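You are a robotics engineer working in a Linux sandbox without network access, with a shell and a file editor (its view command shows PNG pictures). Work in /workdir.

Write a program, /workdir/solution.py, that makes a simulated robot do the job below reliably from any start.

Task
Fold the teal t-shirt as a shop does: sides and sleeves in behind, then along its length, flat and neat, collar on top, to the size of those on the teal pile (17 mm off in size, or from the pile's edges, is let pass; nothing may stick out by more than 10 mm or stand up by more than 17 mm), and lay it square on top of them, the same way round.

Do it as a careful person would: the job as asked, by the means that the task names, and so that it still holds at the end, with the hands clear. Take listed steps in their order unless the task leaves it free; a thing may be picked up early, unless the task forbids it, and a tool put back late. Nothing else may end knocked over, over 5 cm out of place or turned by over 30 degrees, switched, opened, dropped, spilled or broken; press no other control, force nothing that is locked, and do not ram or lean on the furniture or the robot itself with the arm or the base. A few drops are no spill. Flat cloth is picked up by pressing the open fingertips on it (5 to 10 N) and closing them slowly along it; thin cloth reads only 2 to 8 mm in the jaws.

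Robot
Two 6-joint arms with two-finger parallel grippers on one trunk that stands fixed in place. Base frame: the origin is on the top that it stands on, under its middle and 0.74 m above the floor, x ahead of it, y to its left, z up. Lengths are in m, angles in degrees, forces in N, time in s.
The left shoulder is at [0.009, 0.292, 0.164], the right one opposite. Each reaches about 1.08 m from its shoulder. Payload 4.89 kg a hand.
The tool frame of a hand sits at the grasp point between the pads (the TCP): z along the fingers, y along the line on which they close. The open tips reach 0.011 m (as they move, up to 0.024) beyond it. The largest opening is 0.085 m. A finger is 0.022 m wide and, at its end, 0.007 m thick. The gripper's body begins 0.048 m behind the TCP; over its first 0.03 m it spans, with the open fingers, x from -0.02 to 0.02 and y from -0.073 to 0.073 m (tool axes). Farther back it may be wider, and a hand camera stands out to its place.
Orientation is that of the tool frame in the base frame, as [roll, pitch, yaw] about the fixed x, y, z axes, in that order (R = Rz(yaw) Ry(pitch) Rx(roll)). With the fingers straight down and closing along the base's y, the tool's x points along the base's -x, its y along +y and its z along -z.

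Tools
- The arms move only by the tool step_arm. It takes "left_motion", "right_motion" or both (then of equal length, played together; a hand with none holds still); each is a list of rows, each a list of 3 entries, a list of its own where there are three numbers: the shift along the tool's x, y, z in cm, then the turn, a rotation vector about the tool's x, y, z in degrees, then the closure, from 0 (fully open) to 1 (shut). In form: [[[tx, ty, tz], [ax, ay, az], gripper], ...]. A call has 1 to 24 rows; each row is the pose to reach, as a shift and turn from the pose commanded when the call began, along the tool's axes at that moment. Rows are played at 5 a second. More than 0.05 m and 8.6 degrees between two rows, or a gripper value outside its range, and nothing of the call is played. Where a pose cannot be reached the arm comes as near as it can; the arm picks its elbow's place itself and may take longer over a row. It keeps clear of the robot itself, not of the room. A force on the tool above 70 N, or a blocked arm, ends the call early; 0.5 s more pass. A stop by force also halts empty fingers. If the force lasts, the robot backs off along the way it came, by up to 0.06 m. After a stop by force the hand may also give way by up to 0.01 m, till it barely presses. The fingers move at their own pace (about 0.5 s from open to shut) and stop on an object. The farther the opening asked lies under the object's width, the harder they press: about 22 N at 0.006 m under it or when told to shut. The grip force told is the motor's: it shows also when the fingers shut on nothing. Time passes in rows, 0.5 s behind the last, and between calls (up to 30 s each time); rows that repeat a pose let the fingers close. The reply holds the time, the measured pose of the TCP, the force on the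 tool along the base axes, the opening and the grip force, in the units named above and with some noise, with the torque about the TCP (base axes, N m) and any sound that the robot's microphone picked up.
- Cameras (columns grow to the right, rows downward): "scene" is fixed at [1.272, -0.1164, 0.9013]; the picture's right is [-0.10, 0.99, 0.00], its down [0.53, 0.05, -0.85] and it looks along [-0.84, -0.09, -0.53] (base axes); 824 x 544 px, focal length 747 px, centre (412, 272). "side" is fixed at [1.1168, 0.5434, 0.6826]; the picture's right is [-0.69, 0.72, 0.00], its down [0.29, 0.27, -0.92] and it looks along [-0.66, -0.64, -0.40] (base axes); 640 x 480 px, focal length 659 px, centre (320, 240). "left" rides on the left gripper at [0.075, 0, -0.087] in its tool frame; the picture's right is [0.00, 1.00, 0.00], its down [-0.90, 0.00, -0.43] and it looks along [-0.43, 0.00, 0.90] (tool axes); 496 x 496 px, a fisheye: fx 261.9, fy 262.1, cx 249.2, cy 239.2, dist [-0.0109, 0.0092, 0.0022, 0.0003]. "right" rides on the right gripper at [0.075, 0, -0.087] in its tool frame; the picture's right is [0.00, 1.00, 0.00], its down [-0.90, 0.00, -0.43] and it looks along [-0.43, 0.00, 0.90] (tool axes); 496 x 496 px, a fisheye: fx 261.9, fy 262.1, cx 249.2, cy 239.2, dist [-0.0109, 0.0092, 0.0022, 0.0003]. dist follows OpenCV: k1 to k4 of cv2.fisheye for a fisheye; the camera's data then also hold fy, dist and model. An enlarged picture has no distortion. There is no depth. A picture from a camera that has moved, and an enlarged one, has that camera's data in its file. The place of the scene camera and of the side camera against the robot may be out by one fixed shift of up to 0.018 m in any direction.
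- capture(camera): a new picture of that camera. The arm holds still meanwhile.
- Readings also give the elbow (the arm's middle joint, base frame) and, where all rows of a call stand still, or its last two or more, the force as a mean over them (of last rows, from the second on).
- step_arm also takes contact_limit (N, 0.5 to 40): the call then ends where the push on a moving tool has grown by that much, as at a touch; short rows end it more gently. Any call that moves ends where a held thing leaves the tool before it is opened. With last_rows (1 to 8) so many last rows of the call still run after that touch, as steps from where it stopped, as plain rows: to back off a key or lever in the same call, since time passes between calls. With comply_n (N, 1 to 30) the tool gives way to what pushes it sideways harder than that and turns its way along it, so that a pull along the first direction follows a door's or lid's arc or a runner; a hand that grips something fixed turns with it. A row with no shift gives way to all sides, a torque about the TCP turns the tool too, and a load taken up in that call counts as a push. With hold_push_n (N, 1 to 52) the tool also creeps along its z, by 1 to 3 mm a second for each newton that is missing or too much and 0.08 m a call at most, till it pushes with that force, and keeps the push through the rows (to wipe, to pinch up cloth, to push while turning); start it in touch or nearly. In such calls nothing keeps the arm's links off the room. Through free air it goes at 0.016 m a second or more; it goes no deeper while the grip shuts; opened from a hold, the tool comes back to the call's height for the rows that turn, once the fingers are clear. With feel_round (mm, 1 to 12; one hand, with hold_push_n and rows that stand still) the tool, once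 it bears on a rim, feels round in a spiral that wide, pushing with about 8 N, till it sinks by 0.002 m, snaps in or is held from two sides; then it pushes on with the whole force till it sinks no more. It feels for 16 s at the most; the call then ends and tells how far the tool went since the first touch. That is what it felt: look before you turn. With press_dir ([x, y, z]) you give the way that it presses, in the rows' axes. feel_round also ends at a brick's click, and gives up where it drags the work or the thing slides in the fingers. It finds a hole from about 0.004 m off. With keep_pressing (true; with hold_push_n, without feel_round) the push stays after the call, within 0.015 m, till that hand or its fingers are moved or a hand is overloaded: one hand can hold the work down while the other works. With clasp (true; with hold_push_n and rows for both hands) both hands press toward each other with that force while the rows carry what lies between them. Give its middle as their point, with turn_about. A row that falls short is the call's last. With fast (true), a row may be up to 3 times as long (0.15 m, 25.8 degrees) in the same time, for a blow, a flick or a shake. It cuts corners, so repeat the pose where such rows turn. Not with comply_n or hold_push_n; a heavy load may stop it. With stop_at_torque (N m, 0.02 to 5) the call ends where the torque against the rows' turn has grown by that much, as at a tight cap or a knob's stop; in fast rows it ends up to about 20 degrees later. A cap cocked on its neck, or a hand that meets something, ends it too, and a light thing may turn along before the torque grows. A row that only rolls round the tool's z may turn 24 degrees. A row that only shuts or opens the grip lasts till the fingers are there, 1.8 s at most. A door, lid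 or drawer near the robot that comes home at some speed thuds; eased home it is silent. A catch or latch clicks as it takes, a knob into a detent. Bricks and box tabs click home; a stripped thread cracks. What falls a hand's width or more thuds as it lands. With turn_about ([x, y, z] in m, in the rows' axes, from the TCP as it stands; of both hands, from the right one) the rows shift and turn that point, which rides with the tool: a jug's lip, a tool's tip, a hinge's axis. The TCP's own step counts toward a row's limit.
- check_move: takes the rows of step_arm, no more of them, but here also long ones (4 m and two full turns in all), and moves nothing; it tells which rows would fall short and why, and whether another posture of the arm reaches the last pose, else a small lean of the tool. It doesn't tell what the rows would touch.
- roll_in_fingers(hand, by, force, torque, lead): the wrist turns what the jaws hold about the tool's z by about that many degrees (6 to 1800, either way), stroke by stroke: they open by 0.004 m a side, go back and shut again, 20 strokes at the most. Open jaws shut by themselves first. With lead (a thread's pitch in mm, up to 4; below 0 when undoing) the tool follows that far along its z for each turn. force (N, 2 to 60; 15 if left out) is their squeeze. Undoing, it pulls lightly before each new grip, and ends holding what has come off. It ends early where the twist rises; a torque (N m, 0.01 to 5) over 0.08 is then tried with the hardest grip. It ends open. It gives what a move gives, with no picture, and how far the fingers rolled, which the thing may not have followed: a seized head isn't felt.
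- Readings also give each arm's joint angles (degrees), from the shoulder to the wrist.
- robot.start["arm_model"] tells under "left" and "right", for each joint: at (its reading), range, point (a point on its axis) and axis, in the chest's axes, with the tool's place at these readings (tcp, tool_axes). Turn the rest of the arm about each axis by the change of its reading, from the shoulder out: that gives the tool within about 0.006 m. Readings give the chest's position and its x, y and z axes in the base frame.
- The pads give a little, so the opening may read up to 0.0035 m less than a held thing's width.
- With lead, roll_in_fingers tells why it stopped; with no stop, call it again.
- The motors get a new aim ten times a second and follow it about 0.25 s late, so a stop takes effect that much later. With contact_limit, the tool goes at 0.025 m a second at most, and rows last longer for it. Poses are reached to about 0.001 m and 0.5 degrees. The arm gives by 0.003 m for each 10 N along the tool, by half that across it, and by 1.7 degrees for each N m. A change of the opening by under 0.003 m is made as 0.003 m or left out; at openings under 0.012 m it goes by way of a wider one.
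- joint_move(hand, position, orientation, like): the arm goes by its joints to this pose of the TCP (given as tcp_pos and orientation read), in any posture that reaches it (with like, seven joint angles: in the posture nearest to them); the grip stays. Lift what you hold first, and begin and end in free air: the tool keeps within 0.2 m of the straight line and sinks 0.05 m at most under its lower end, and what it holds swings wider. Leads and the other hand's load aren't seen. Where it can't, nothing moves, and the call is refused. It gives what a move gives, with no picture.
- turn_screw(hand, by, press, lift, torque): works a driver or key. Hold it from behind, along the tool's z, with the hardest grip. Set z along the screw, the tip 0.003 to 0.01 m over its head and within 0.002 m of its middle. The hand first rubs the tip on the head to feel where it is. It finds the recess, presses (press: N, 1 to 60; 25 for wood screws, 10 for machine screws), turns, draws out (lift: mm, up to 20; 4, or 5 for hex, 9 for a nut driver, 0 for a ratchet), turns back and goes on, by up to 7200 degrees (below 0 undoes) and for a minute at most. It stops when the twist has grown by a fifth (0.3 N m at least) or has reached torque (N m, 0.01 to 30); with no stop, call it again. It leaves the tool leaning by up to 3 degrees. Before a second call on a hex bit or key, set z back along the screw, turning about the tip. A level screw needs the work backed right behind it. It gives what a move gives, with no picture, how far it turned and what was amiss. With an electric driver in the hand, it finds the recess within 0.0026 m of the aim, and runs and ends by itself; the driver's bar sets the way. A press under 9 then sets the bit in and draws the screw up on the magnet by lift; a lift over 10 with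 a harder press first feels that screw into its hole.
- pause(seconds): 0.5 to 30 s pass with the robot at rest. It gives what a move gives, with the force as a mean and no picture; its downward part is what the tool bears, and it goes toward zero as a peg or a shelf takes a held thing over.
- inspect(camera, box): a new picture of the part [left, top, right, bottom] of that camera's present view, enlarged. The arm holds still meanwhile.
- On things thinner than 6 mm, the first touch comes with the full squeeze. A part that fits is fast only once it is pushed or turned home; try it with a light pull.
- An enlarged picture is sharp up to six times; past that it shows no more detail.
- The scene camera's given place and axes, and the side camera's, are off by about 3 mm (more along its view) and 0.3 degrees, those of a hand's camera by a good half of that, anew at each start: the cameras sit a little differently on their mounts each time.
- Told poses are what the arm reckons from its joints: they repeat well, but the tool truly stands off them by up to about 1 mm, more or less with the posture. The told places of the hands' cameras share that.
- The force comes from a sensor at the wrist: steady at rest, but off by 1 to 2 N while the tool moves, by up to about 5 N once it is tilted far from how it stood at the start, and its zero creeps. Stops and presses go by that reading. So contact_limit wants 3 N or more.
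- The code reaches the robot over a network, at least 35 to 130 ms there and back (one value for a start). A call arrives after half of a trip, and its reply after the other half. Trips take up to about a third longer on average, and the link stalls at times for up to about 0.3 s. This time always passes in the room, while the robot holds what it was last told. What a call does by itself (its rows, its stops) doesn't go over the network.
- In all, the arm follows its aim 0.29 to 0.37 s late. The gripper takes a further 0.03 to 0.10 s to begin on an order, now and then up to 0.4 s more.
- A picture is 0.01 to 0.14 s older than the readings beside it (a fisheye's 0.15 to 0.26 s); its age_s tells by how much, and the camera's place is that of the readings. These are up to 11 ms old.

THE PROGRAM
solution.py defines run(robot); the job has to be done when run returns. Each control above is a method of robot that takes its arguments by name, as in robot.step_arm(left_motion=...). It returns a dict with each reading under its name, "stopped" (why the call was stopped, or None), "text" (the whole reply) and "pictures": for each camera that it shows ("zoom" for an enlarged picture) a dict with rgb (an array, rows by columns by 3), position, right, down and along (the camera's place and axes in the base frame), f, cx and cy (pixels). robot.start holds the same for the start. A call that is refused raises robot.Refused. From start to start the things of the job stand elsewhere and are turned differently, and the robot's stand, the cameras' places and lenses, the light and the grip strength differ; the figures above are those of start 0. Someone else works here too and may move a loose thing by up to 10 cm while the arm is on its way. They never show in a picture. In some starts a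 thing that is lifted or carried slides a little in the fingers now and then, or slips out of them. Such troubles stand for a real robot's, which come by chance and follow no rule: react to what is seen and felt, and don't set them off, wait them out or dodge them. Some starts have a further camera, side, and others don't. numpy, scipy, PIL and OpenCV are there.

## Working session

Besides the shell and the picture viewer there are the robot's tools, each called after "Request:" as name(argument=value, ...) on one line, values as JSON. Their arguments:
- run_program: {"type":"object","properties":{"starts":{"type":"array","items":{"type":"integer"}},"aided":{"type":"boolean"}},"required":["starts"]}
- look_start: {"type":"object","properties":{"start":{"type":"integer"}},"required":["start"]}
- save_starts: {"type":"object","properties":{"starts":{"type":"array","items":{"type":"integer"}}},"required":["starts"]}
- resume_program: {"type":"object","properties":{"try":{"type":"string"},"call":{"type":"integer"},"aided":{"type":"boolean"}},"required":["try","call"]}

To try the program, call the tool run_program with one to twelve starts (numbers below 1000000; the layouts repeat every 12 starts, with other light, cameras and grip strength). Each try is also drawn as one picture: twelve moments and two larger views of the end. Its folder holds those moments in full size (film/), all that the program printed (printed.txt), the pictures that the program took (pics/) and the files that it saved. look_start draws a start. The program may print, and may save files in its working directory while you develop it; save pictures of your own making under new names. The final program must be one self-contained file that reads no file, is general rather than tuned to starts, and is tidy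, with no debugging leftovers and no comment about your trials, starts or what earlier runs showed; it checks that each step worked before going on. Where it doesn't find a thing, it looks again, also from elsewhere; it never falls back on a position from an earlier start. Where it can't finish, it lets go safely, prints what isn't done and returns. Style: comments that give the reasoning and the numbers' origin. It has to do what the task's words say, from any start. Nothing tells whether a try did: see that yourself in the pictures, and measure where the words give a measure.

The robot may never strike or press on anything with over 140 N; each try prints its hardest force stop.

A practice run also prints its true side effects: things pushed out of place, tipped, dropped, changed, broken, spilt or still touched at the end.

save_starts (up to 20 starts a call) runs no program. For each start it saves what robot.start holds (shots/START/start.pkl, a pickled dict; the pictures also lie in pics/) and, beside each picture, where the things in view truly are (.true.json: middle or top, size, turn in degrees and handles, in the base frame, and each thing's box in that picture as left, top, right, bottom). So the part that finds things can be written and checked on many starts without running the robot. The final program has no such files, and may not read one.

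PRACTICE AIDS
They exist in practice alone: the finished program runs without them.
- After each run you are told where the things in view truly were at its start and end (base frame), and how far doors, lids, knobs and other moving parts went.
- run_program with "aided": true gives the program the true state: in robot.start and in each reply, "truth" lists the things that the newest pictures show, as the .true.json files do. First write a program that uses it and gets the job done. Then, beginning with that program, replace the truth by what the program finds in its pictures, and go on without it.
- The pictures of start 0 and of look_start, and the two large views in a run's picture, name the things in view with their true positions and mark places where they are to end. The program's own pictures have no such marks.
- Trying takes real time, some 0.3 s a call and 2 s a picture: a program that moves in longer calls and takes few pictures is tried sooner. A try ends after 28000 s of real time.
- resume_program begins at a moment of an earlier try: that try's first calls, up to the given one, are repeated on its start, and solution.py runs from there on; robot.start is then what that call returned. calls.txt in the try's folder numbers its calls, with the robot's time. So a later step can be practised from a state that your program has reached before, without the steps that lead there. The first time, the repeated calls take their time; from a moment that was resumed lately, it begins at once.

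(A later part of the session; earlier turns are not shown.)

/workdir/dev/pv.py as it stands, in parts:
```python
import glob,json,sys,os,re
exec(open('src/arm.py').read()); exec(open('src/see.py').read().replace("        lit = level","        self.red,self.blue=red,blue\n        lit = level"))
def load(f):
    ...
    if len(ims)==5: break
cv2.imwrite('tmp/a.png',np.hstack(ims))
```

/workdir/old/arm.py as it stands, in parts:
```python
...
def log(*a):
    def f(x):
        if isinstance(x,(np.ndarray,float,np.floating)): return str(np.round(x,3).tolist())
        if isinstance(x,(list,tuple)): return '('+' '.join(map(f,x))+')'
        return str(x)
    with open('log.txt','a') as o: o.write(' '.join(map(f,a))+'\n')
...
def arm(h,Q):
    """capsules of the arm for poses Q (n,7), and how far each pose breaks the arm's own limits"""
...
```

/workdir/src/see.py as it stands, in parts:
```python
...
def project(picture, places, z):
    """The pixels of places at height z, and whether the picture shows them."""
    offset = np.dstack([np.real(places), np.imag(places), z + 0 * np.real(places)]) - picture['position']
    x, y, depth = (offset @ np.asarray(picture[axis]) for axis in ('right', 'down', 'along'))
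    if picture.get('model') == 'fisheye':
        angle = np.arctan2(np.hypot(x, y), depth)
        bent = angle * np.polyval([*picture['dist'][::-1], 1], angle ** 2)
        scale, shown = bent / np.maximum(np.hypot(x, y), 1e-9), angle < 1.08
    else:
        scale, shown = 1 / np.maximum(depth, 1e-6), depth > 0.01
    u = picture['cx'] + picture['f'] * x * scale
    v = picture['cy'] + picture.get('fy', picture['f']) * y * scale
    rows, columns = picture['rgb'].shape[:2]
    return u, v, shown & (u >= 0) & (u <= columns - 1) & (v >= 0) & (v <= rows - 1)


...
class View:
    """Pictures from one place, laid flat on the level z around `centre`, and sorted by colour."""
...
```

Request:
save_starts(starts=[240,241,242,243,244,245,246,247,248,249,250,251,252,253,254,255,256,257,258,259])

```text
shots/240: start.pkl, pics/000_scene.true.json, pics/000_right.true.json, pics/000_left.true.json, pics/000_side.true.json
shots/241: start.pkl, pics/000_scene.true.json, pics/000_right.true.json, pics/000_left.true.json, pics/000_side.true.json
shots/242: start.pkl, pics/000_scene.true.json, pics/000_right.true.json, pics/000_left.true.json, pics/000_side.true.json
shots/243: start.pkl, pics/000_scene.true.json, pics/000_right.true.json, pics/000_left.true.json, pics/000_side.true.json
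shots/244: start.pkl, pics/000_scene.true.json, pics/000_right.true.json, pics/000_left.true.json, pics/000_side.true.json
shots/245: start.pkl, pics/000_scene.true.json, pics/000_right.true.json, pics/000_left.true.json, pics/000_side.true.json
shots/246: start.pkl, pics/000_scene.true.json, pics/000_right.true.json, pics/000_left.true.json, pics/000_side.true.json
shots/247: start.pkl, pics/000_scene.true.json, pics/000_right.true.json, pics/000_left.true.json, pics/000_side.true.json
shots/248: start.pkl, pics/000_scene.true.json, pics/000_right.true.json, pics/000_left.true.json, pics/000_side.true.json
shots/249: start.pkl, pics/000_scene.true.json, pics/000_right.true.json, pics/000_left.true.json, pics/000_side.true.json
shots/250: start.pkl, pics/000_scene.true.json, pics/000_right.true.json, pics/000_left.true.json, pics/000_side.true.json
shots/251: start.pkl, pics/000_scene.true.json, pics/000_right.true.json, pics/000_left.true.json, pics/000_side.true.json
shots/252: start.pkl, pics/000_scene.true.json, pics/000_right.true.json, pics/000_left.true.json, pics/000_side.true.json
shots/253: start.pkl, pics/000_scene.true.json, pics/000_right.true.json, pics/000_left.true.json, pics/000_side.true.json
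shots/254: start.pkl, pics/000_scene.true.json, pics/000_right.true.json, pics/000_left.true.json, pics/000_side.true.json
shots/255: start.pkl, pics/000_scene.true.json, pics/000_right.true.json, pics/000_left.true.json, pics/000_side.true.json
shots/256: start.pkl, pics/000_scene.true.json, pics/000_right.true.json, pics/000_left.true.json, pics/000_side.true.json
shots/257: start.pkl, pics/000_scene.true.json, pics/000_right.true.json, pics/000_left.true.json, pics/000_side.true.json
shots/258: start.pkl, pics/000_scene.true.json, pics/000_right.true.json, pics/000_left.true.json, pics/000_side.true.json
shots/259: start.pkl, pics/000_scene.true.json, pics/000_right.true.json, pics/000_left.true.json, pics/000_side.true.json
```

```bash
cd /workdir && cat > dev/cs.py <<'EOF'
import glob,json,sys,os,re
exec(open('src/arm.py').read()); exec(open('src/see.py').read())
def load(f):
    p=json.load(open(f)); p['rgb']=cv2.imread(f[:-4]+'png')[:,:,::-1].copy(); p['position']=np.array(p['position']); return p
R=[]
for f in sorted(glob.glob('shots/*/pics/000_left.json')+glob.glob('shots/*/pics/000_right.json')):
    P=load(f); v=View([P],0.0,0.33+1j*np.clip(P['position'][1],-0.2,0.2),0.15+0.2j,0.002); c=v.rgb[v.shown].astype(float)+2
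    r,b=np.log(c[:,0]/c[:,1]),np.log(c[:,2]/c[:,1]); top=(r>-0.2)&(c[:,1]>50)&(r-b<0.6)
    im=cv2.GaussianBlur(P['rgb'].astype(np.float32),(0,0),0.8)+2; rr,bb=np.log(im[...,0]/im[...,1]),np.log(im[...,2]/im[...,1]); t=(rr<-0.4)&(im[...,1]>30)&(bb<0.3)
    R.append((np.median(c[top,1]),np.median(r[top]),np.median(b[top]),(c[top].max(1)>250).mean(),np.median(rr[t]) if t.sum()>200 else np.nan,np.median(bb[t]) if t.sum()>200 else np.nan,f))
A=np.array([r[:-1] for r in R]); print(len(A)); 
for k,n in enumerate('G red blue sat tealred tealblue'.split()): print(n,np.round(np.nanpercentile(A[:,k],[0,5,25,50,75,95,100]),2))
print('R/B',np.round(np.percentile(A[:,1]-A[:,2],[0,5,25,50,75,95,100]),2))
o=np.argsort(A[:,0]); pick=list(o[:4])+list(o[-6:])+list(np.argsort(A[:,1]-A[:,2])[[0,1,-2,-1]])+[np.nanargmax(A[:,4])]
ims=[]
for i in pick:
    im=cv2.resize(cv2.imread(R[i][-1][:-4]+'png'),(380,380),interpolation=cv2.INTER_AREA); cv2.putText(im,R[i][-1][6:-5]+' %d'%A[i,0],(3,14),0,0.5,(255,0,0),2); ims.append(im)
cv2.imwrite('tmp/a.png',np.vstack([np.hstack(ims[i:i+5]) for i in (0,5,10)]))
EOF
python3 dev/cs.py
```

```text
200
G [107.   161.   182.   197.   208.25 230.1  256.  ]
red [-0.05 -0.02  0.01  0.03  0.05  0.08  0.15]
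blue [-0.15 -0.11 -0.07 -0.05 -0.03 -0.01  0.06]
sat [0.   0.   0.   0.   0.   0.12 0.76]
tealred [-0.71 -0.65 -0.61 -0.58 -0.55 -0.5  -0.46]
tealblue [-0.11 -0.07 -0.03 -0.01  0.02  0.05  0.12]
R/B [-0.08 -0.01  0.05  0.08  0.12  0.18  0.26]
```

View /workdir/tmp/a.png

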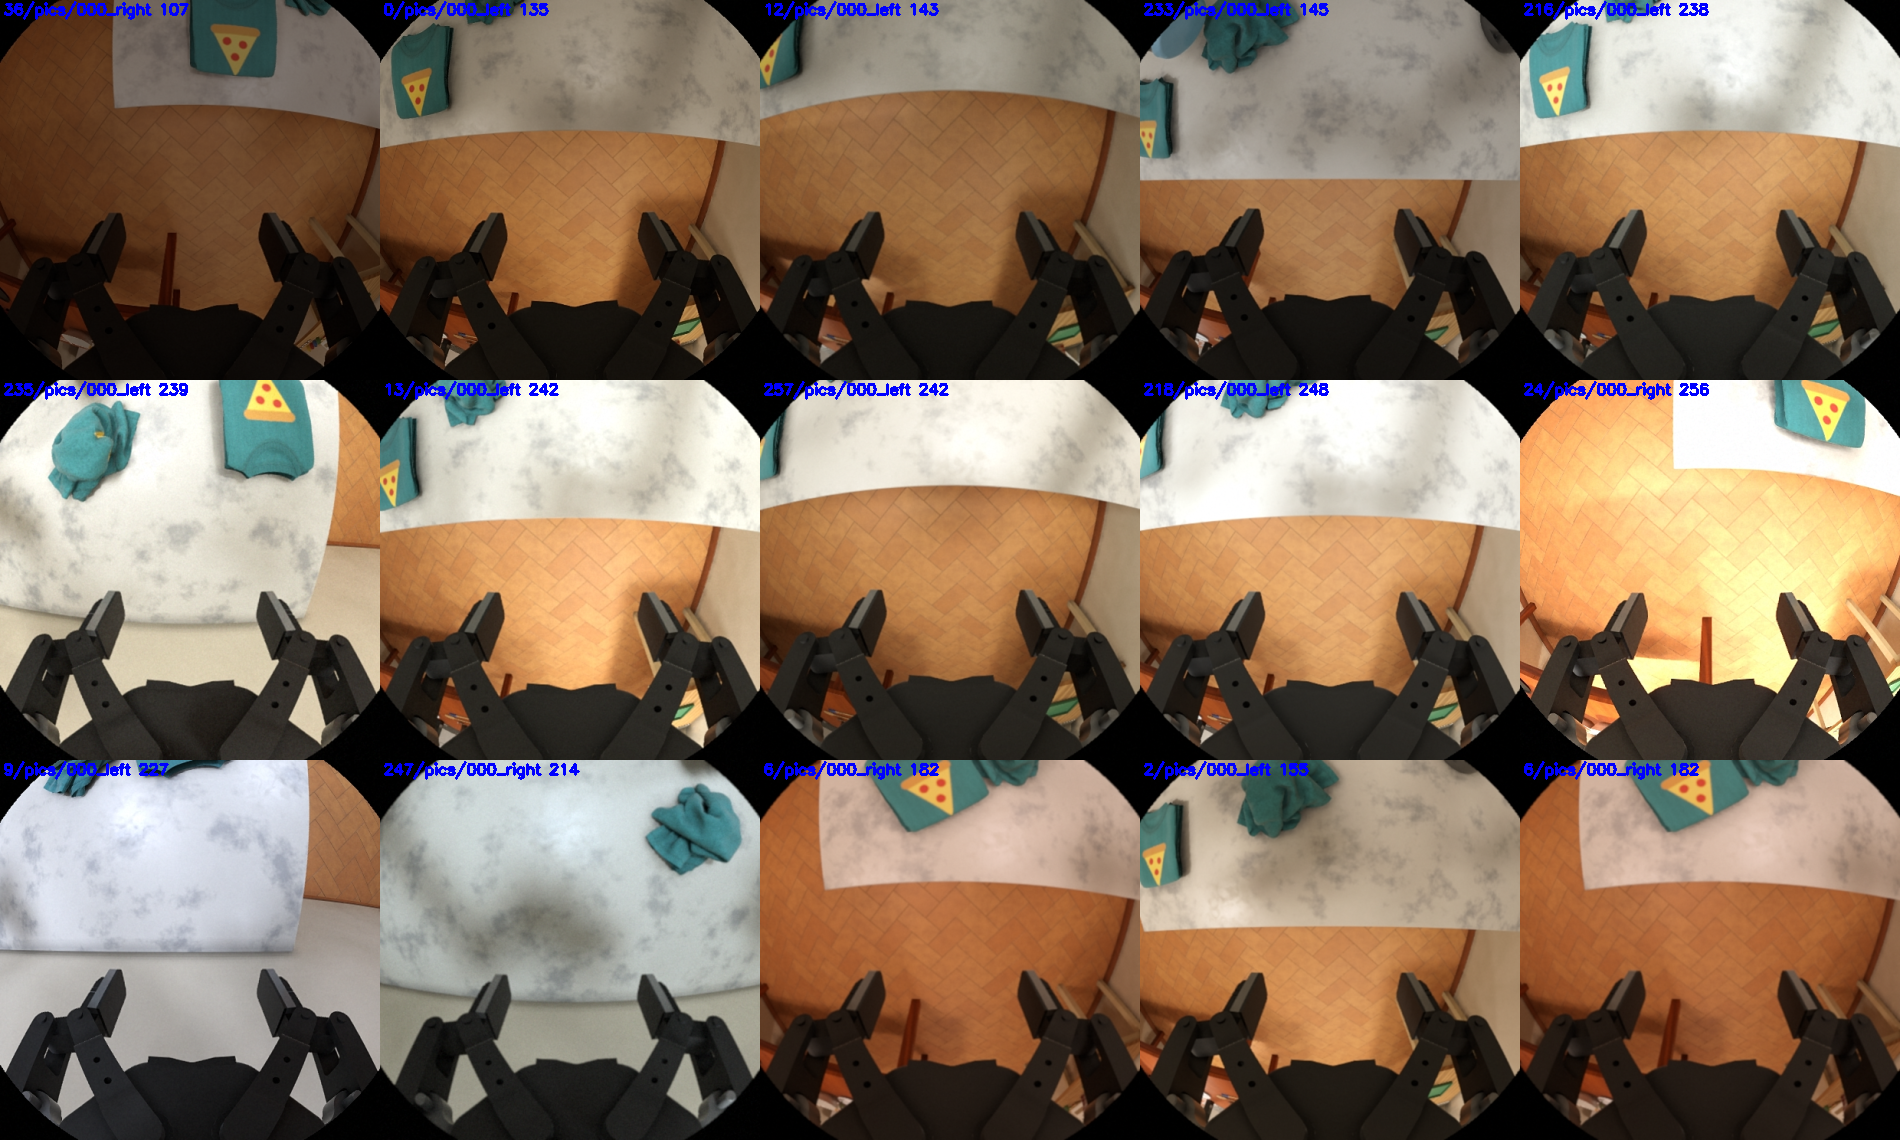

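```bash
cd /workdir && wc -l src/*.py && cat src/arm.py
```

```text
  427 src/arm.py
  705 src/job.py
  240 src/see.py
 1372 total
"""Fold the teal t-shirt as a shop does and lay it on the pile.

The shirt is shaken out by laying it down from two corners until it lies flat on its
face; its sides, then its length are folded; the packet is turned the pile's way round,
hung from both hands and laid on the pile. Every step ends with a look from a hand camera.

Places and directions on the top are complex numbers, x + iy in the base frame (m).
"""
from contextlib import suppress
from itertools import product

import cv2
import numpy as np
from scipy.spatial import cKDTree
from scipy.spatial.transform import Rotation

HANDS = ('left', 'right')
SIDE = {'left': 1, 'right': -1}
OTHER = {'left': 'right', 'right': 'left'}
UP = np.array([0.0, 0.0, 1.0])


class Trouble(Exception):
    """A step did not work; the hands let go and the job goes on from what is then seen."""


def norm(v):
    return np.linalg.norm(v, axis=-1)


def unit(v):
    return v / np.maximum(norm(v), 1e-9)[..., None]


def way(z):
    """The direction of a complex number, as one of length 1."""
    return z / np.maximum(np.abs(z), 1e-9)


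def degrees(z):
    return np.degrees(np.angle(z))


def heading(angle):
    return np.exp(1j * np.radians(angle))


def xy(z):
    return np.stack([np.real(z), np.imag(z)], -1)


# ---------------------------------------------------------------- the arms' geometry

TIP = 0.024          # the shut fingertips end this far beyond the TCP
WIDEST = 0.085       # the largest opening


def pose(place, z, yaw=0.0, lean=0j, opening=0.0):
    """A hand's pose: shut fingertips' x, y, z, yaw, lean in x and y, opening.

    At yaw 0 the jaws close along y and the camera is on the robot's side. The lean points
    where the fingertips point and is as long as the tilt from upright in degrees.
    """
    return np.array([place.real, place.imag, z, yaw, lean.real, lean.imag, opening])


def axes(poses):
    """The tool's axes (as columns) for each pose."""
    c, s = np.cos(np.radians(poses[..., 3])), np.sin(np.radians(poses[..., 3]))
    o = 0 * c
    upright = np.stack([np.stack(row, -1) for row in ((-c, -s, o), (-s, c, o), (o, o, o - 1))], -2)
    tilt = np.radians(np.stack([poses[..., 5], -poses[..., 4], o], -1))
    return Rotation.from_rotvec(tilt.reshape(-1, 3)).as_matrix().reshape(upright.shape) @ upright


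def drawn_back(opening):
    """How much shorter open fingers are than shut ones: 0.057 m links give the 0.013 m told."""
    return 0.057 - np.sqrt(0.057 ** 2 - (max(opening, 0.01) / 2 - 0.005) ** 2)


# The robot stops short of itself but does not say how to get round, and does not guard its
# grippers from each other. So moves are checked on a model of rods, with the link lengths of
# arm_model and radii read off the pictures: base, shoulder, upper arm, elbow, forearm, two
# wrist links, flange, gripper, fingers, camera and the box opposite the camera.
RADII = np.array([.105, .09, .08, .09, .066, .05, .047, .046, .028, .02, .025, .02])
OWN_PAIRS = np.array([(i, j) for i in range(3) for j in range(6, 12)] + [(4, 10), (4, 11)]).T
BASE = 0.06 + 0.42j                                  # the left arm's; the right one is opposite
MAST = np.array([[0.0, 0.0, 0.0], [-0.06, 0.0, 1.0]])


def rod_gap(a, b):
    """The least distance between line segments a and b."""
    def dot(p, q):
        return np.einsum('...k,...k->...', p, q)
    u, v, w = a[..., 1, :] - a[..., 0, :], b[..., 1, :] - b[..., 0, :], a[..., 0, :] - b[..., 0, :]
    uu, uv, vv, uw, vw = dot(u, u) + 1e-9, dot(u, v), dot(v, v) + 1e-9, dot(u, w), dot(v, w)
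    s = np.clip((uv * vw - vv * uw) / (uu * vv - uv * uv + 1e-12), 0, 1)
    t = np.clip((uv * s + vw) / vv, 0, 1)
    s = np.clip((uv * t - uw) / uu, 0, 1)
    return norm(w + s[..., None] * u - t[..., None] * v)


def arm_rods(hand, poses):
    """One arm's rods for each pose (elbow up), and the squared depth to which it breaks limits."""
    mirror = np.array([1, SIDE[hand], 1.0])
    x, y, z = np.moveaxis(axes(poses), -1, 0) * mirror
    tip = poses[:, :3] * mirror
    base = np.array([BASE.real, BASE.imag, 0.164]) + 0 * tip
    flange = tip - 0.266 * z
    radius = norm((flange - base)[:, :2])
    swing = (np.arctan2((flange - base)[:, 1], (flange - base)[:, 0])
             + np.arcsin(np.minimum(1, 0.1335 / radius)))
    out = np.stack([np.cos(swing), np.sin(swing), 0 * swing], -1)
    across = np.cross(UP, out)
    link = np.cross(z, across)
    wrist = flange - 0.1 * unit(link)
    ahead, above = ((wrist - base) * out).sum(-1), (wrist - base)[:, 2]
    reach = np.hypot(ahead, above)
    bend = np.arccos(np.clip((reach ** 2 - 0.425 ** 2 - 0.392 ** 2) / (2 * 0.425 * 0.392), -1, 1))
    rise = np.arctan2(ahead, above) - np.arctan2(0.392 * np.sin(bend), 0.425 + 0.392 * np.cos(bend))
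    elbow = base + 0.425 * (out * np.sin(rise)[:, None] + UP * np.cos(rise)[:, None])
    body, jaw = (0.04 + 0.1 * poses[:, 6:]) * y, poses[:, 6:] / 2 * y
    rods = mirror * np.stack([np.stack(ends, 1) for ends in (
        (base - 0.16 * UP, base + 0.01 * UP),
        (base, base - 0.16 * across),
        (base - 0.138 * across, elbow - 0.138 * across),
        (elbow - 0.02 * across, elbow - 0.15 * across),
        (elbow - 0.007 * across, wrist + 0.127 * across),
        (wrist + 0.16 * across, wrist),
        (wrist - 0.01 * unit(link), flange),
        (flange - 0.02 * z, flange + 0.13 * z),
        (tip - 0.09 * z - body, tip - 0.09 * z + body),
        (tip - 0.03 * z - jaw, tip - 0.03 * z + jaw),
        (tip - 0.115 * z + 0.075 * x, tip - 0.13 * z + 0.03 * x),
        (tip - 0.14 * z - 0.05 * x, tip - 0.14 * z))], 1)
    i, j = OWN_PAIRS
    depth = np.c_[
        RADII[i] + RADII[j] + 0.006 - rod_gap(rods[:, i], rods[:, j]),
        0.15 - rod_gap(rods[:, 0], rods[:, 5]),
        RADII[2:8] + 0.02 - rod_gap(rods[:, 2:8], MAST),
        RADII[8:] + 0.048 - rod_gap(rods[:, 8:], MAST),            # its foot is wider
        -0.15 - rods[:, 2:5, :, 0].min(-1),                        # a wall may stand behind
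        rods[:, 4:, :, 0].max(-1) + RADII[4:] - 0.69,              # and one ahead
        (RADII + 0.004 - rods[..., 2].min(-1))[:, [5, 6, 7, 8, 10, 11]],      # the top
        0.18 - radius, reach - 0.79, 0.16 - reach,                 # folded up or stretched out
        0.2 * (0.4 - norm(link)),                                  # the wrist's dead point
        0.002 * (np.abs(SIDE[hand] * poses[:, 3] - np.degrees(swing)) - 155),
        0.003 * (norm(poses[:, 4:6]) - 62)]
    return rods, (np.maximum(depth, 0) ** 2).sum(1)


def overlap(left, right):
    """The squared depth to which the two arms' rods come nearer each other than 0.012 m."""
    depth = RADII[:, None] + RADII + 0.012 - rod_gap(left[:, :, None], right[:, None])
    return (np.maximum(depth, 0) ** 2).sum((1, 2))


def strain(rows):
    """How deep (m) each row of poses for both hands breaks any limit; 0 where it is clear."""
    (left, a), (right, b) = arm_rods('left', rows['left']), arm_rods('right', rows['right'])
    return np.sqrt(a + b + overlap(left, right))


def relax(rows, hands, freedom):
    """Lean the given hands, in place and smoothly over 5 rows, till the rows are clear.

    The fingertips stay where they are; `freedom` is 0 for a row that must not change.
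    Returns the worst strain that is left.
    """
    leans = [(hand, k) for hand in hands for k in (4, 5)]
    index = np.arange(len(freedom))
    spread = np.maximum(0, 1 - np.abs(index[:, None] - index) / 5)
    for _ in range(25):
        now = strain(rows)
        bad = np.flatnonzero((now > 0.001) & (freedom > 0))
        if not len(bad):
            break
        probe = {hand: np.tile(rows[hand][bad], (len(leans), 1, 1)) for hand in HANDS}
        for n, (hand, k) in enumerate(leans):
            probe[hand][n, :, k] += 0.5
        probed = strain({hand: probe[hand].reshape(-1, 7) for hand in HANDS})
        slope = (probed.reshape(len(leans), -1) - now[bad]).T / 0.5
        step = -unit(slope) * np.minimum(6, (now[bad] + 0.002) / np.maximum(norm(slope), 1e-5))[:, None]
        weight = spread[:, bad] * now[bad] / now[bad].max()
        change = weight @ step / np.maximum(weight.sum(1), 1e-9)[:, None]
        for n, (hand, k) in enumerate(leans):
            rows[hand][:, k] += change[:, n] * spread[:, bad].max(1) * freedom
    return strain(rows)[1:].max()


def grips(hand, place, inward, opening, like=0.0, rake=0.0, leeway=20.0, level=0.0):
    """Poses on the top whose jaws close within `leeway` degrees of `inward`, best first.

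    The inner finger comes down on `place`. Both fingertips have to touch, so the hand may
    only tilt about the closing line. Best is upright, along `inward`, with a yaw near `like`.
    """
    off, turn, tilt = (grid.ravel() for grid in np.meshgrid(
        np.linspace(-leeway, leeway, 5), np.arange(-360, 361, 180), np.arange(-48, 49, 6.0)))
    yaw = degrees(inward) - 90 + off + turn
    poses = np.c_[xy(place - opening / 2 * inward * heading(off)),
                  level + 0.011 * np.abs(np.sin(np.radians(tilt))),        # a finger's half width dips
                  yaw, xy(tilt * heading(yaw) + rake * inward * heading(off)), np.full(len(yaw), opening)]
    cost = (off / 20) ** 2 + (tilt / 22) ** 2 + ((yaw - like) / 90) ** 2
    clear = arm_rods(hand, poses)[1] + arm_rods(hand, poses + pose(0j, 0.07))[1] < 1e-6
    best = np.flatnonzero(clear)[np.argsort(cost[clear])][:60]
    return poses[best], cost[best]


# ---------------------------------------------------------------- moving the arms

class Arms:
    """Turns lists of poses into rows of step_arm and keeps track of where the hands are."""

    def __init__(self, robot):
        self.robot = robot
        self.reply = robot.start
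        self.pose = {hand: pose(0j, 0, opening=min(WIDEST, self.width(hand))) for hand in HANDS}
        self.aim = {}
        for hand in HANDS:
            self.take_reading(hand)

    def take_reading(self, hand):
        """Take the measured pose as the commanded one, as the robot does after a stop."""
        tcp = np.array(self.reply[hand + '_tcp_pos'], float)
        tool = Rotation.from_euler('xyz', self.reply[hand + '_orientation'], degrees=True).as_matrix()
        self.aim[hand] = (tcp, tool)
        lean = way(complex(*tool[:2, 2])) * np.degrees(np.arccos(np.clip(-tool[2, 2], -1, 1)))
        upright = Rotation.from_rotvec([-lean.imag, lean.real, 0], degrees=True).apply(tool[:, 0])
        joints = self.reply[hand + '_joint angles']
        wound = SIDE[hand] * (joints[6] - joints[0])       # tells which turn the yaw is in
        yaw = (degrees(-complex(*upright[:2])) - wound + 180) % 360 - 180 + wound
        tip = tcp + TIP * tool[:, 2]
        self.pose[hand] = pose(complex(*tip[:2]), tip[2], yaw, lean, self.pose[hand][6])

    def place(self, hand):
        return complex(*self.pose[hand][:2])

    def height(self, hand):
        return self.pose[hand][2]

    def force(self, hand):
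        return np.array(self.reply[hand + '_contact_force'], float)

    def width(self, hand):
        return self.reply[hand + '_gripper_width']

    def moved(self, hand, by=0j, up=0.0, lean=None, opening=None):
        """The hand's present pose with some changes."""
        new = self.pose[hand] + pose(by, up)
        if lean is not None:
            new[4:6] = xy(lean)
        if opening is not None:
            new[6] = opening
        return new

    def plan(self, ways, step=0.047, exact=0, pace=1):
        """Rows through the waypoints, `step` apart (one value, or one for each leg).

        The last `exact` waypoints keep their lean. Returns the rows and their worst strain.
        """
        start = self.pose
        ways = {hand: list(np.atleast_2d(points)) for hand, points in ways.items()}
        legs = max(map(len, ways.values()))
        points = {hand: [start[hand]] + ways.get(hand, []) for hand in HANDS}
        points = {hand: p + p[-1:] * (legs + 1 - len(p)) for hand, p in points.items()}
        rows, ends = {hand: [start[hand]] for hand in HANDS}, [0]
        for leg, length in enumerate(np.broadcast_to(step, legs)):
            change = {hand: points[hand][leg + 1] - points[hand][leg] for hand in HANDS}
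            count = int(np.ceil(max(0.1, *(max(norm(c[:3]) / length, norm(c[3:6]) / 8.4 / pace)
                                           for c in change.values()))))
            for hand in HANDS:       # the opening changes at once: in steps the jaws would flutter
                rows[hand] += [np.r_[(points[hand][leg] + change[hand] * k / count)[:6],
                                     points[hand][leg + 1][6]] for k in range(1, count + 1)]
            ends.append(ends[-1] + count)
        rows = {hand: np.array(rows[hand]) for hand in HANDS}
        index = np.arange(ends[-1] + 1)
        freedom = np.minimum(1, index / 1.5)
        if exact:
            freedom = np.minimum(freedom, np.clip((ends[-exact] - index) / 1.5, 0, 1))
        return rows, relax(rows, list(ways), freedom)

    def move(self, ways, step=0.047, exact=0, fast=False):
        """Move the hands through their waypoints (hand: one pose or several)."""
        pace = 3 if fast else 1
        rows, worst = self.plan(ways, step, exact, pace)
        if worst > 0.002: log('STRAIN', worst, [rows[h][strain(rows).argmax()] for h in HANDS])  #D
        if worst > 0.025:
            raise Trouble('the arms have no clear way')
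        aims = {hand: [(*self.aim[hand], None)] for hand in ways}
        for i in range(1, len(rows['left'])):
            legs = {}
            for hand in ways:
                tcp, tool, _ = aims[hand][-1]
                new = axes(rows[hand][i])
                legs[hand] = (tcp, tool, rows[hand][i, :3] - TIP * new[:, 2] - tcp,
                              Rotation.from_matrix(tool.T @ new).as_rotvec())
            # Leaning can take a row past the 0.05 m and 8.6 degrees allowed: then split it.
            parts = int(np.ceil(max(0.1, *(max(norm(shift) / 0.0497, np.degrees(norm(turn)) / 8.55) / pace
                                           for _, _, shift, turn in legs.values()))))
            for hand, (tcp, tool, shift, turn) in legs.items():
                aims[hand] += [(tcp + shift * k, tool @ Rotation.from_rotvec(turn * k).as_matrix(),
                                rows[hand][i, 6]) for k in np.arange(1, parts + 1) / parts]
        for first in range(1, len(aims[next(iter(ways))]), 24):
            self.play({hand: aims[hand][first:first + 24] for hand in ways}, fast)
        for hand in ways:
            self.pose[hand] = rows[hand][-1]

    def play(self, aims, fast):
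        """One call of step_arm through the aims (hand: rows of TCP, axes, opening)."""
        motions = {}
        for hand, rows in aims.items():
            origin, frame = self.aim[hand]
            motions[hand + '_motion'] = [
                [(100 * frame.T @ (tcp - origin)).tolist(),
                 Rotation.from_matrix(frame.T @ tool).as_rotvec(degrees=True).tolist(),
                 float(1 - opening / WIDEST)] for tcp, tool, opening in rows]
        try:
            self.reply = self.robot.step_arm(**motions, **({'fast': True} if fast else {}))
        except self.robot.Refused as refusal:
            for hand in aims:
                self.take_reading(hand)
            raise Trouble(f'a move was refused: {refusal}')
        for hand, rows in aims.items():
            self.aim[hand], self.pose[hand][6] = rows[-1][:2], rows[-1][2]
        missed = max(norm(self.aim[hand][0] - self.reply[hand + '_tcp_pos']) for hand in aims)
        stopped = self.reply['stopped']
        log_step(self, aims, missed)  #D
        if stopped or missed > 0.02:
            for hand in aims:
                self.take_reading(hand)
            if 'held thing' not in (stopped or '') or any(self.pose[hand][6] == 0 for hand in aims):
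                raise Trouble(stopped or 'a hand fell short of its aim')
            # Open fingers that rest on cloth can count as holding it: go on from the nearest row.
            nearest = np.argmin(sum(np.array([norm(tcp - self.aim[hand][0]) + 0.2 * norm((tool - self.aim[hand][1]).ravel())
                                              for tcp, tool, _ in rows]) for hand, rows in aims.items()))
            self.play({hand: rows[nearest:] for hand, rows in aims.items()}, fast)

    def choose(self, wanted):
        """The best grips (hand: arguments of `grips`) that keep the arms apart, or None."""
        poses, costs, rods = {}, {}, {}
        for hand in HANDS:
            poses[hand], costs[hand] = (grips(hand, *wanted[hand]) if hand in wanted
                                        else (self.pose[hand][None], np.zeros(1)))
            if not len(costs[hand]):
                return None
            rods[hand] = arm_rods(hand, poses[hand])[0]
        total = costs['left'][:, None] + costs['right']
        order = np.argsort(total.ravel())
        for first in range(0, len(order), 200):
            i, j = np.unravel_index(order[first:first + 200], total.shape)
            clear = np.flatnonzero(overlap(rods['left'][i], rods['right'][j]) < 1e-6)
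            if len(clear):
                return {hand: poses[hand][k[clear[0]]] for hand, k in zip(HANDS, (i, j)) if hand in wanted}
        return None

    def pinch(self, wanted, thickness=0.002, hover=0.07, least=0.0009):
        """Press the open fingertips on the cloth with 5 to 10 N and shut them along it."""
        chosen = self.choose(wanted)
        if chosen is None:
            raise Trouble('the cloth is out of reach')
        inward = {hand: way(wanted[hand][0] - complex(*grip[:2])) for hand, grip in chosen.items()}

        def at(hand, z, opening=None):
            grip = chosen[hand].copy()
            if opening is not None:     # the hand follows the outer finger in, so the inner one does not drag the cloth
                grip += pose(inward[hand] * (grip[6] - opening) / 2, 0, opening=opening - grip[6])
            grip[2] += z - drawn_back(grip[6]) * np.cos(np.radians(norm(grip[4:6])))
            return grip
        for _ in range(3):
            self.move({hand: [self.moved(hand, up=max(0, hover - self.height(hand)), opening=grip[6]),
                              at(hand, hover), at(hand, thickness + 0.014)] for hand, grip in chosen.items()},
                      exact=2 if hover <= 0.07 else 1)
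            unloaded = {hand: self.force(hand)[2] for hand in chosen}
            level = dict.fromkeys(chosen, thickness)
            for _ in range(5):
                self.move({hand: at(hand, level[hand]) for hand in chosen}, exact=1)
                load = {hand: self.force(hand)[2] - unloaded[hand] for hand in chosen}
                # Arm and pads give about 0.001 m for each 2.2 N.
                level = {hand: level[hand] - np.clip((7.5 - load[hand]) / 2200, -0.01, 0.003) for hand in chosen}
                if all(3.5 < load[hand] < 14 for hand in chosen):
                    break
            # Slowly down to 0.012 m; from there the gripper would open again between steps.
            self.move({hand: [at(hand, level[hand], opening) for opening in (*np.linspace(grip[6], 0.013, 4), 0)]
                       for hand, grip in chosen.items()}, exact=5)
            log('pinched', [(h, round(self.width(h), 4), self.force(h)[2] - unloaded[h]) for h in chosen])  #D
            chosen = {hand: grip + pose(0.004 * inward[hand], 0, opening=0.008) 
                      for hand, grip in chosen.items() if self.width(hand) < least}
            if not chosen:
                return
            hover = thickness + 0.03
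        raise Trouble('the fingers did not get hold of the cloth')

    def press(self, spots, force):
        """Set the fingertips down at their poses or below, till each hand bears `force`."""
        spots = {hand: spot + pose(0j, -drawn_back(spot[6])) for hand, spot in spots.items()}
        self.move({hand: [self.moved(hand, up=max(0, 0.12 - self.height(hand)), opening=spot[6]),
                          spot + pose(0j, 0.07), spot] for hand, spot in spots.items()}, exact=2)
        unloaded = {hand: self.force(hand)[2] for hand in spots}
        for _ in range(14):
            loads = {hand: self.force(hand)[2] - unloaded[hand] for hand in spots}
            deeper = {hand: self.moved(hand, up=-0.004 if load < 0.8 else -0.002)
                      for hand, load in loads.items() if load < force}
            if not deeper:
                return
            self.move(deeper, exact=1)
        raise Trouble('the fingers found nothing to press on')

    def holds(self, hand):
        """Whether the jaws are shut on cloth: empty they read 0, on a double layer 0.0015 m or more."""
        return self.pose[hand][6] == 0 and self.width(hand) > 0.0009

    def let_go(self, towards, slide=0.03, wider=0.0):
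        """Open a little and slide off the cloth (hand: direction), which smooths the pinch out.

        A bunch of many layers swells as the jaws open and stays wedged in them, unless they open
        `wider`; the hand shifts so that only the outer finger makes that room.
        """
        self.move({hand: [self.moved(hand, (by + wider / 2) * toward, up, opening=self.width(hand) + 0.018 + wider)
                          for by, up in ((0, 0), (slide, 0), (slide + 0.01, 0.06))]
                   for hand, toward in towards.items()}, step=[0.02, 0.02, 0.035])

    def picture(self, hand, box=None):
        reply = self.robot.capture(camera=hand) if box is None else self.robot.inspect(camera=hand, box=box)
        self.seen = reply.get('truth')  #D
        return next(iter(reply['pictures'].values()))
```

```bash
cd /workdir && cat src/see.py
```

```text
# ---------------------------------------------------------------- seeing

CELL = 0.0012        # an enlarged picture of the whole shirt has about this much to a pixel
SPACING = 0.002      # between the points of an outline


def project(picture, places, z):
    """The pixels of places at height z, and whether the picture shows them."""
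    offset = np.dstack([np.real(places), np.imag(places), z + 0 * np.real(places)]) - picture['position']
    x, y, depth = (offset @ np.asarray(picture[axis]) for axis in ('right', 'down', 'along'))
    if picture.get('model') == 'fisheye':
        angle = np.arctan2(np.hypot(x, y), depth)
        bent = angle * np.polyval([*picture['dist'][::-1], 1], angle ** 2)
        scale, shown = bent / np.maximum(np.hypot(x, y), 1e-9), angle < 1.08
    else:
        scale, shown = 1 / np.maximum(depth, 1e-6), depth > 0.01
    u = picture['cx'] + picture['f'] * x * scale
    v = picture['cy'] + picture.get('fy', picture['f']) * y * scale
    rows, columns = picture['rgb'].shape[:2]
    return u, v, shown & (u >= 0) & (u <= columns - 1) & (v >= 0) & (v <= rows - 1)


def area(line):
    """The area inside a closed line, positive where it runs anticlockwise."""
    return np.sum(np.conj(line) * np.roll(line, -1)).imag / 2


def resample(corners):
    """Evenly spaced points along a closed line, anticlockwise."""
    corners = corners if area(corners) > 0 else corners[::-1]
    closed = np.r_[corners, corners[0]]
    run = np.r_[0, np.cumsum(np.abs(np.diff(closed)))]
    return np.interp(np.arange(0, run[-1], SPACING), run, closed)


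def tangents(line):
    return way(np.roll(line, -3) - np.roll(line, 3))


def symmetric(half):
    """The whole outline of a shape from the corners of its left half."""
    return resample(np.r_[half, np.conj(half[::-1])])


def distance_to(polygon, places):
    """How far each place lies outside the polygon (below 0 inside)."""
    contour = xy(polygon).astype(np.float32)
    return -np.array([cv2.pointPolygonTest(contour, (p.real, p.imag), True) for p in np.atleast_1d(places)])


def hull(places):
    return cv2.convexHull(xy(places).astype(np.float32))[:, 0] @ np.array([1, 1j])


class View:
    """Pictures from one place, laid flat on the level z around `centre`, and sorted by colour."""

    def __init__(self, pictures, z, centre, half, cell=CELL):
        self.z, self.cell, self.corner = z, cell, centre + half
        self.eye = np.asarray(pictures[0]['position'])
        self.grid = (self.corner - np.arange(0, 2 * half.real, cell)[:, None]
                     - 1j * np.arange(0, 2 * half.imag, cell))
        self.rgb = np.zeros((*self.grid.shape, 3), np.uint8)
        self.shown = np.zeros(self.grid.shape, bool)
        for picture in pictures:          # the enlarged one comes last and covers the wide one
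            u, v, shown = project(picture, self.grid, z)
            laid = cv2.remap(picture['rgb'], u.astype(np.float32), v.astype(np.float32), cv2.INTER_LINEAR)
            self.rgb[shown] = laid[shown]
            self.shown |= shown
        # Log ratios to green do not depend on brightness; the grey top takes out the colour cast.
        level = cv2.GaussianBlur(self.rgb.astype(np.float32), (0, 0), 0.8) + 2
        red, blue = np.log(level[..., 0] / level[..., 1]), np.log(level[..., 2] / level[..., 1])
        top = (level[..., 1] > 60) & (red > -0.15) & (blue > -0.45) & (self.grid.real < 0.5)
        if top.sum() > 100:
            top &= red - blue <= np.percentile((red - blue)[top], 60)
            red, blue = red - np.median(red[top]), blue - np.median(blue[top])
        # Measured so (red, blue): teal (-0.6, 0.05), the arms' blue caps (-0.3, 0.13), the
        # print's cheese (0.1, -0.7) and crust (0.27, -0.6), floor tiles (0.4, -0.5).
        lit = level[..., 1] > 14
        self.teal = lit & (red + np.minimum(blue, 0) < -0.27) & (red < 0) & (blue < 0.03 - 0.17 * red)
        self.pale_teal = lit & (red < -0.12) & (blue < 0.06 - 0.17 * red)       # as it shines when seen level
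        self.cheese = lit & (blue < -0.25) & (red < -0.3 * blue) & (red >= 0)
        self.crust = lit & (blue < -0.28) & (red < -0.6 * blue) & (red >= -0.3 * blue)
        self.warm = lit & (blue < -0.25)
        self.floor = lit & (red > 0.2) & (red >= -0.6 * blue)
        near_cheese = cv2.distanceTransform((~self.cheese).astype(np.uint8), cv2.DIST_L2, 3) * cell
        self.crust &= near_cheese < 0.03

    def cells(self, places):
        """Column and row of places."""
        return np.round(xy((self.corner - places) / self.cell)[..., ::-1]).astype(np.int32)

    def inside(self, polygon):
        return cv2.fillPoly(np.zeros(self.grid.shape, np.uint8), [self.cells(polygon)], 1) > 0

    def covered_by(self, polygon, height):
        """What an upright block on that polygon hides on this view's level."""
        eye = complex(*self.eye[:2])
        return hull(np.concatenate([eye + (polygon - eye) * (self.eye[2] - self.z) / (self.eye[2] - z)
                                    for z in (0, height)]))

    def outlines(self, mask, least):
        """The outer lines of the patches of more than `least` square metres, largest first."""
        mask = cv2.morphologyEx(mask.astype(np.uint8), cv2.MORPH_CLOSE, np.ones((3, 3)))
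        mask = cv2.morphologyEx(mask, cv2.MORPH_OPEN, np.ones((3, 3)))
        found = []
        for contour in cv2.findContours(mask, cv2.RETR_EXTERNAL, cv2.CHAIN_APPROX_NONE)[0]:
            if cv2.contourArea(contour) * self.cell ** 2 > least:
                line = self.grid[contour[:, 0, 1], contour[:, 0, 0]]
                found.append(resample((np.roll(line, 1) + 2 * line + np.roll(line, -1)) / 4))
        return sorted(found, key=area, reverse=True)

    def cloth(self):
        return self.teal | self.cheese | self.crust

    def shows_print(self, outline):
        """Whether more of the print than a fingertip's worth shows inside an outline."""
        inside = cv2.erode(self.inside(outline).astype(np.uint8), np.ones((7, 7))) > 0
        return np.sum(self.warm & inside) * self.cell ** 2 > 1e-4


class Outline:
    """The line round a piece of cloth, to which patterns are fitted."""

    TURN = 0.012     # in matching, an edge that is a radian askew counts as this far off

    def __init__(self, points):
        self.points, self.along = points, tangents(points)
        self.tree = cKDTree(np.c_[xy(points), xy(self.TURN * self.along)])

    def corners(self):
        """(place, direction into the cloth, angle) of each corner, judged over 0.024 m each way."""
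        ahead, behind = (np.roll(self.points, k) - self.points for k in (-12, 12))
        angle = degrees(behind / ahead) % 360
        sharpest = np.min([np.roll(angle, k) for k in range(-8, 9)], axis=0)
        return [(self.points[i], way(ahead[i]) * heading(angle[i] / 2), angle[i])
                for i in np.flatnonzero((angle < 150) & (angle <= sharpest))]

    def fit(self, points, along, origin, turn, gates=(0.03, 0.02, 0.012, 0.008, 0.008)):
        """Shift and turn a pattern (origin + turn * points) onto the line, by nearest points.

        Returns origin, turn and how far each of the pattern's points is left from the line.
        """
        for gate in (*gates, None):
            placed = origin + turn * points
            off, nearest = self.tree.query(np.c_[xy(placed), xy(self.TURN * turn * along)])
            if gate is None:
                return origin, turn, off
            normal, middle = 1j * self.along[nearest], placed.mean()
            weight = 1 / (1 + (off / gate) ** 4)
            system = np.c_[xy(normal), (10j * (placed - middle) / normal).real]
            target = ((self.points[nearest] - placed) / normal).real
            x, y, spin = np.linalg.solve((system.T * weight) @ system + np.eye(3), (system.T * weight) @ target)
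            origin = middle + (origin - middle) * np.exp(10j * spin) + complex(x, y)
            turn = turn * np.exp(10j * spin)

    def outermost(self, place, outward, within):
        """The point near `place` that reaches farthest along `outward`, or None."""
        near = self.points[np.abs(self.points - place) < within]
        return near[np.argmax((near / outward).real)] if len(near) else None


def agreement(off):
    """1 for a pattern that lies on the line, falling to 0 as it is left more than 0.008 m off."""
    return np.mean(1 / (1 + (off / 0.008) ** 4))


# The flat shirt, measured from above. The real part runs from the hem's middle to the collar.
HEM, ARMPIT, CUFF, SLEEVE, NECK = 0.158j, 0.252 + 0.158j, 0.236 + 0.192j, 0.30 + 0.24j, 0.415 + 0.05j
SHIRT = symmetric(np.array([HEM, ARMPIT, CUFF, SLEEVE, 0.367 + 0.132j, 0.403 + 0.057j, NECK,
                            0.404 + 0.03j, 0.40 + 0.005j]))
SHIRT_ALONG = tangents(SHIRT)


class Corner:
    """A corner of the pattern as found on an outline, near where (origin, turn) expects it.

    The cloth shears by several degrees without a wrinkle, so each corner is fitted by itself.
    `score` tells how much of the edge within `reach` of it has the pattern's shape.
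    """

    def __init__(self, outline, corner, origin, turn, within, reach=0.11):
        middle = int(reach / SPACING)
        index = (np.argmin(np.abs(SHIRT - corner)) + np.arange(-middle, middle + 1)) % len(SHIRT)
        points, along = SHIRT[index], SHIRT_ALONG[index]
        inward = way(way(points[middle + 15] - corner) + way(points[middle - 15] - corner))
        self.score, self.place, self.inward = 0.0, None, turn * inward
        for place, bisector, _ in outline.corners():
            if abs(place - origin - turn * corner) > within:
                continue
            for guess in (turn, bisector / inward):
                at, turned, off = outline.fit(points, along, place - guess * corner, guess, (0.02, 0.015, 0.01, 0.008))
                tip = outline.outermost(at + turned * corner, -turned * inward, 0.025)
                score = agreement(off)
                if tip is not None and abs(degrees(turned / turn)) < 35 and score > self.score:
                    self.score, self.place, self.inward = score, tip, turned * inward


def fit_shirt(outline):
    """Origin, turn and agreement of the whole pattern where it suits the outline best."""
    centre, fits = outline.points.mean(), []
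    for turn in heading(np.arange(0, 360, 20)):
        origin, turn, off = outline.fit(SHIRT[::4], SHIRT_ALONG[::4], centre - turn * SHIRT.mean(), turn,
                                        (0.06, 0.04, 0.03, 0.02, 0.015, 0.015))
        fits.append((origin, turn, agreement(off / 2)))
    return max(fits, key=lambda fit: fit[2])


# A shirt of the pile seen from above, about its middle; the real part points to its collar.
PILE_HALF = 0.1145 + 0.0945j
PILE_BOX = np.array([PILE_HALF, -np.conj(PILE_HALF), -PILE_HALF, np.conj(PILE_HALF)])
PIZZA = symmetric(np.array([-0.108 + 0.002j, -0.021 + 0.043j, -0.018 + 0.048j, -0.012 + 0.05j,
                            -0.005 + 0.048j, -0.002 + 0.042j]))
PIZZA_ALONG = tangents(PIZZA)


def find_piles(view, likeness=0.8):
    """(middle, direction of the collar) of each whole print with a folded shirt's worth of teal round it."""
    found, cloth = [], view.cloth()
    for line in view.outlines(view.cheese | view.crust, 0.003):
        patch = view.inside(line)
        if area(line) > 0.01 or min(np.sum(patch & view.crust), np.sum(patch & view.cheese)) < 10:
            continue
        turn = way(view.grid[patch & view.crust].mean() - view.grid[patch & view.cheese].mean())
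        middle, turn, off = Outline(line).fit(PIZZA, PIZZA_ALONG, line.mean() - turn * PIZZA.mean(), turn)
        round_it = view.inside(middle + turn * PILE_BOX * 0.85) & view.shown & ~patch
        if agreement(off * 1.5) > likeness and cloth[round_it].mean() > 0.85:
            found.append((middle, turn))
    return found


def front_edge(view, y):
    """The x at which the top ends ahead of the robot around y, or None where no floor shows."""
    strip = view.shown & (np.abs(view.grid.imag - y) < 0.15)
    share = (view.floor & strip).sum(1) / np.maximum(strip.sum(1), 20)
    x = view.grid[:, 0].real
    beyond = x[(share > 0.5) & (x > 0.4)]
    return beyond.min() if len(beyond) * view.cell > 0.02 else None
```

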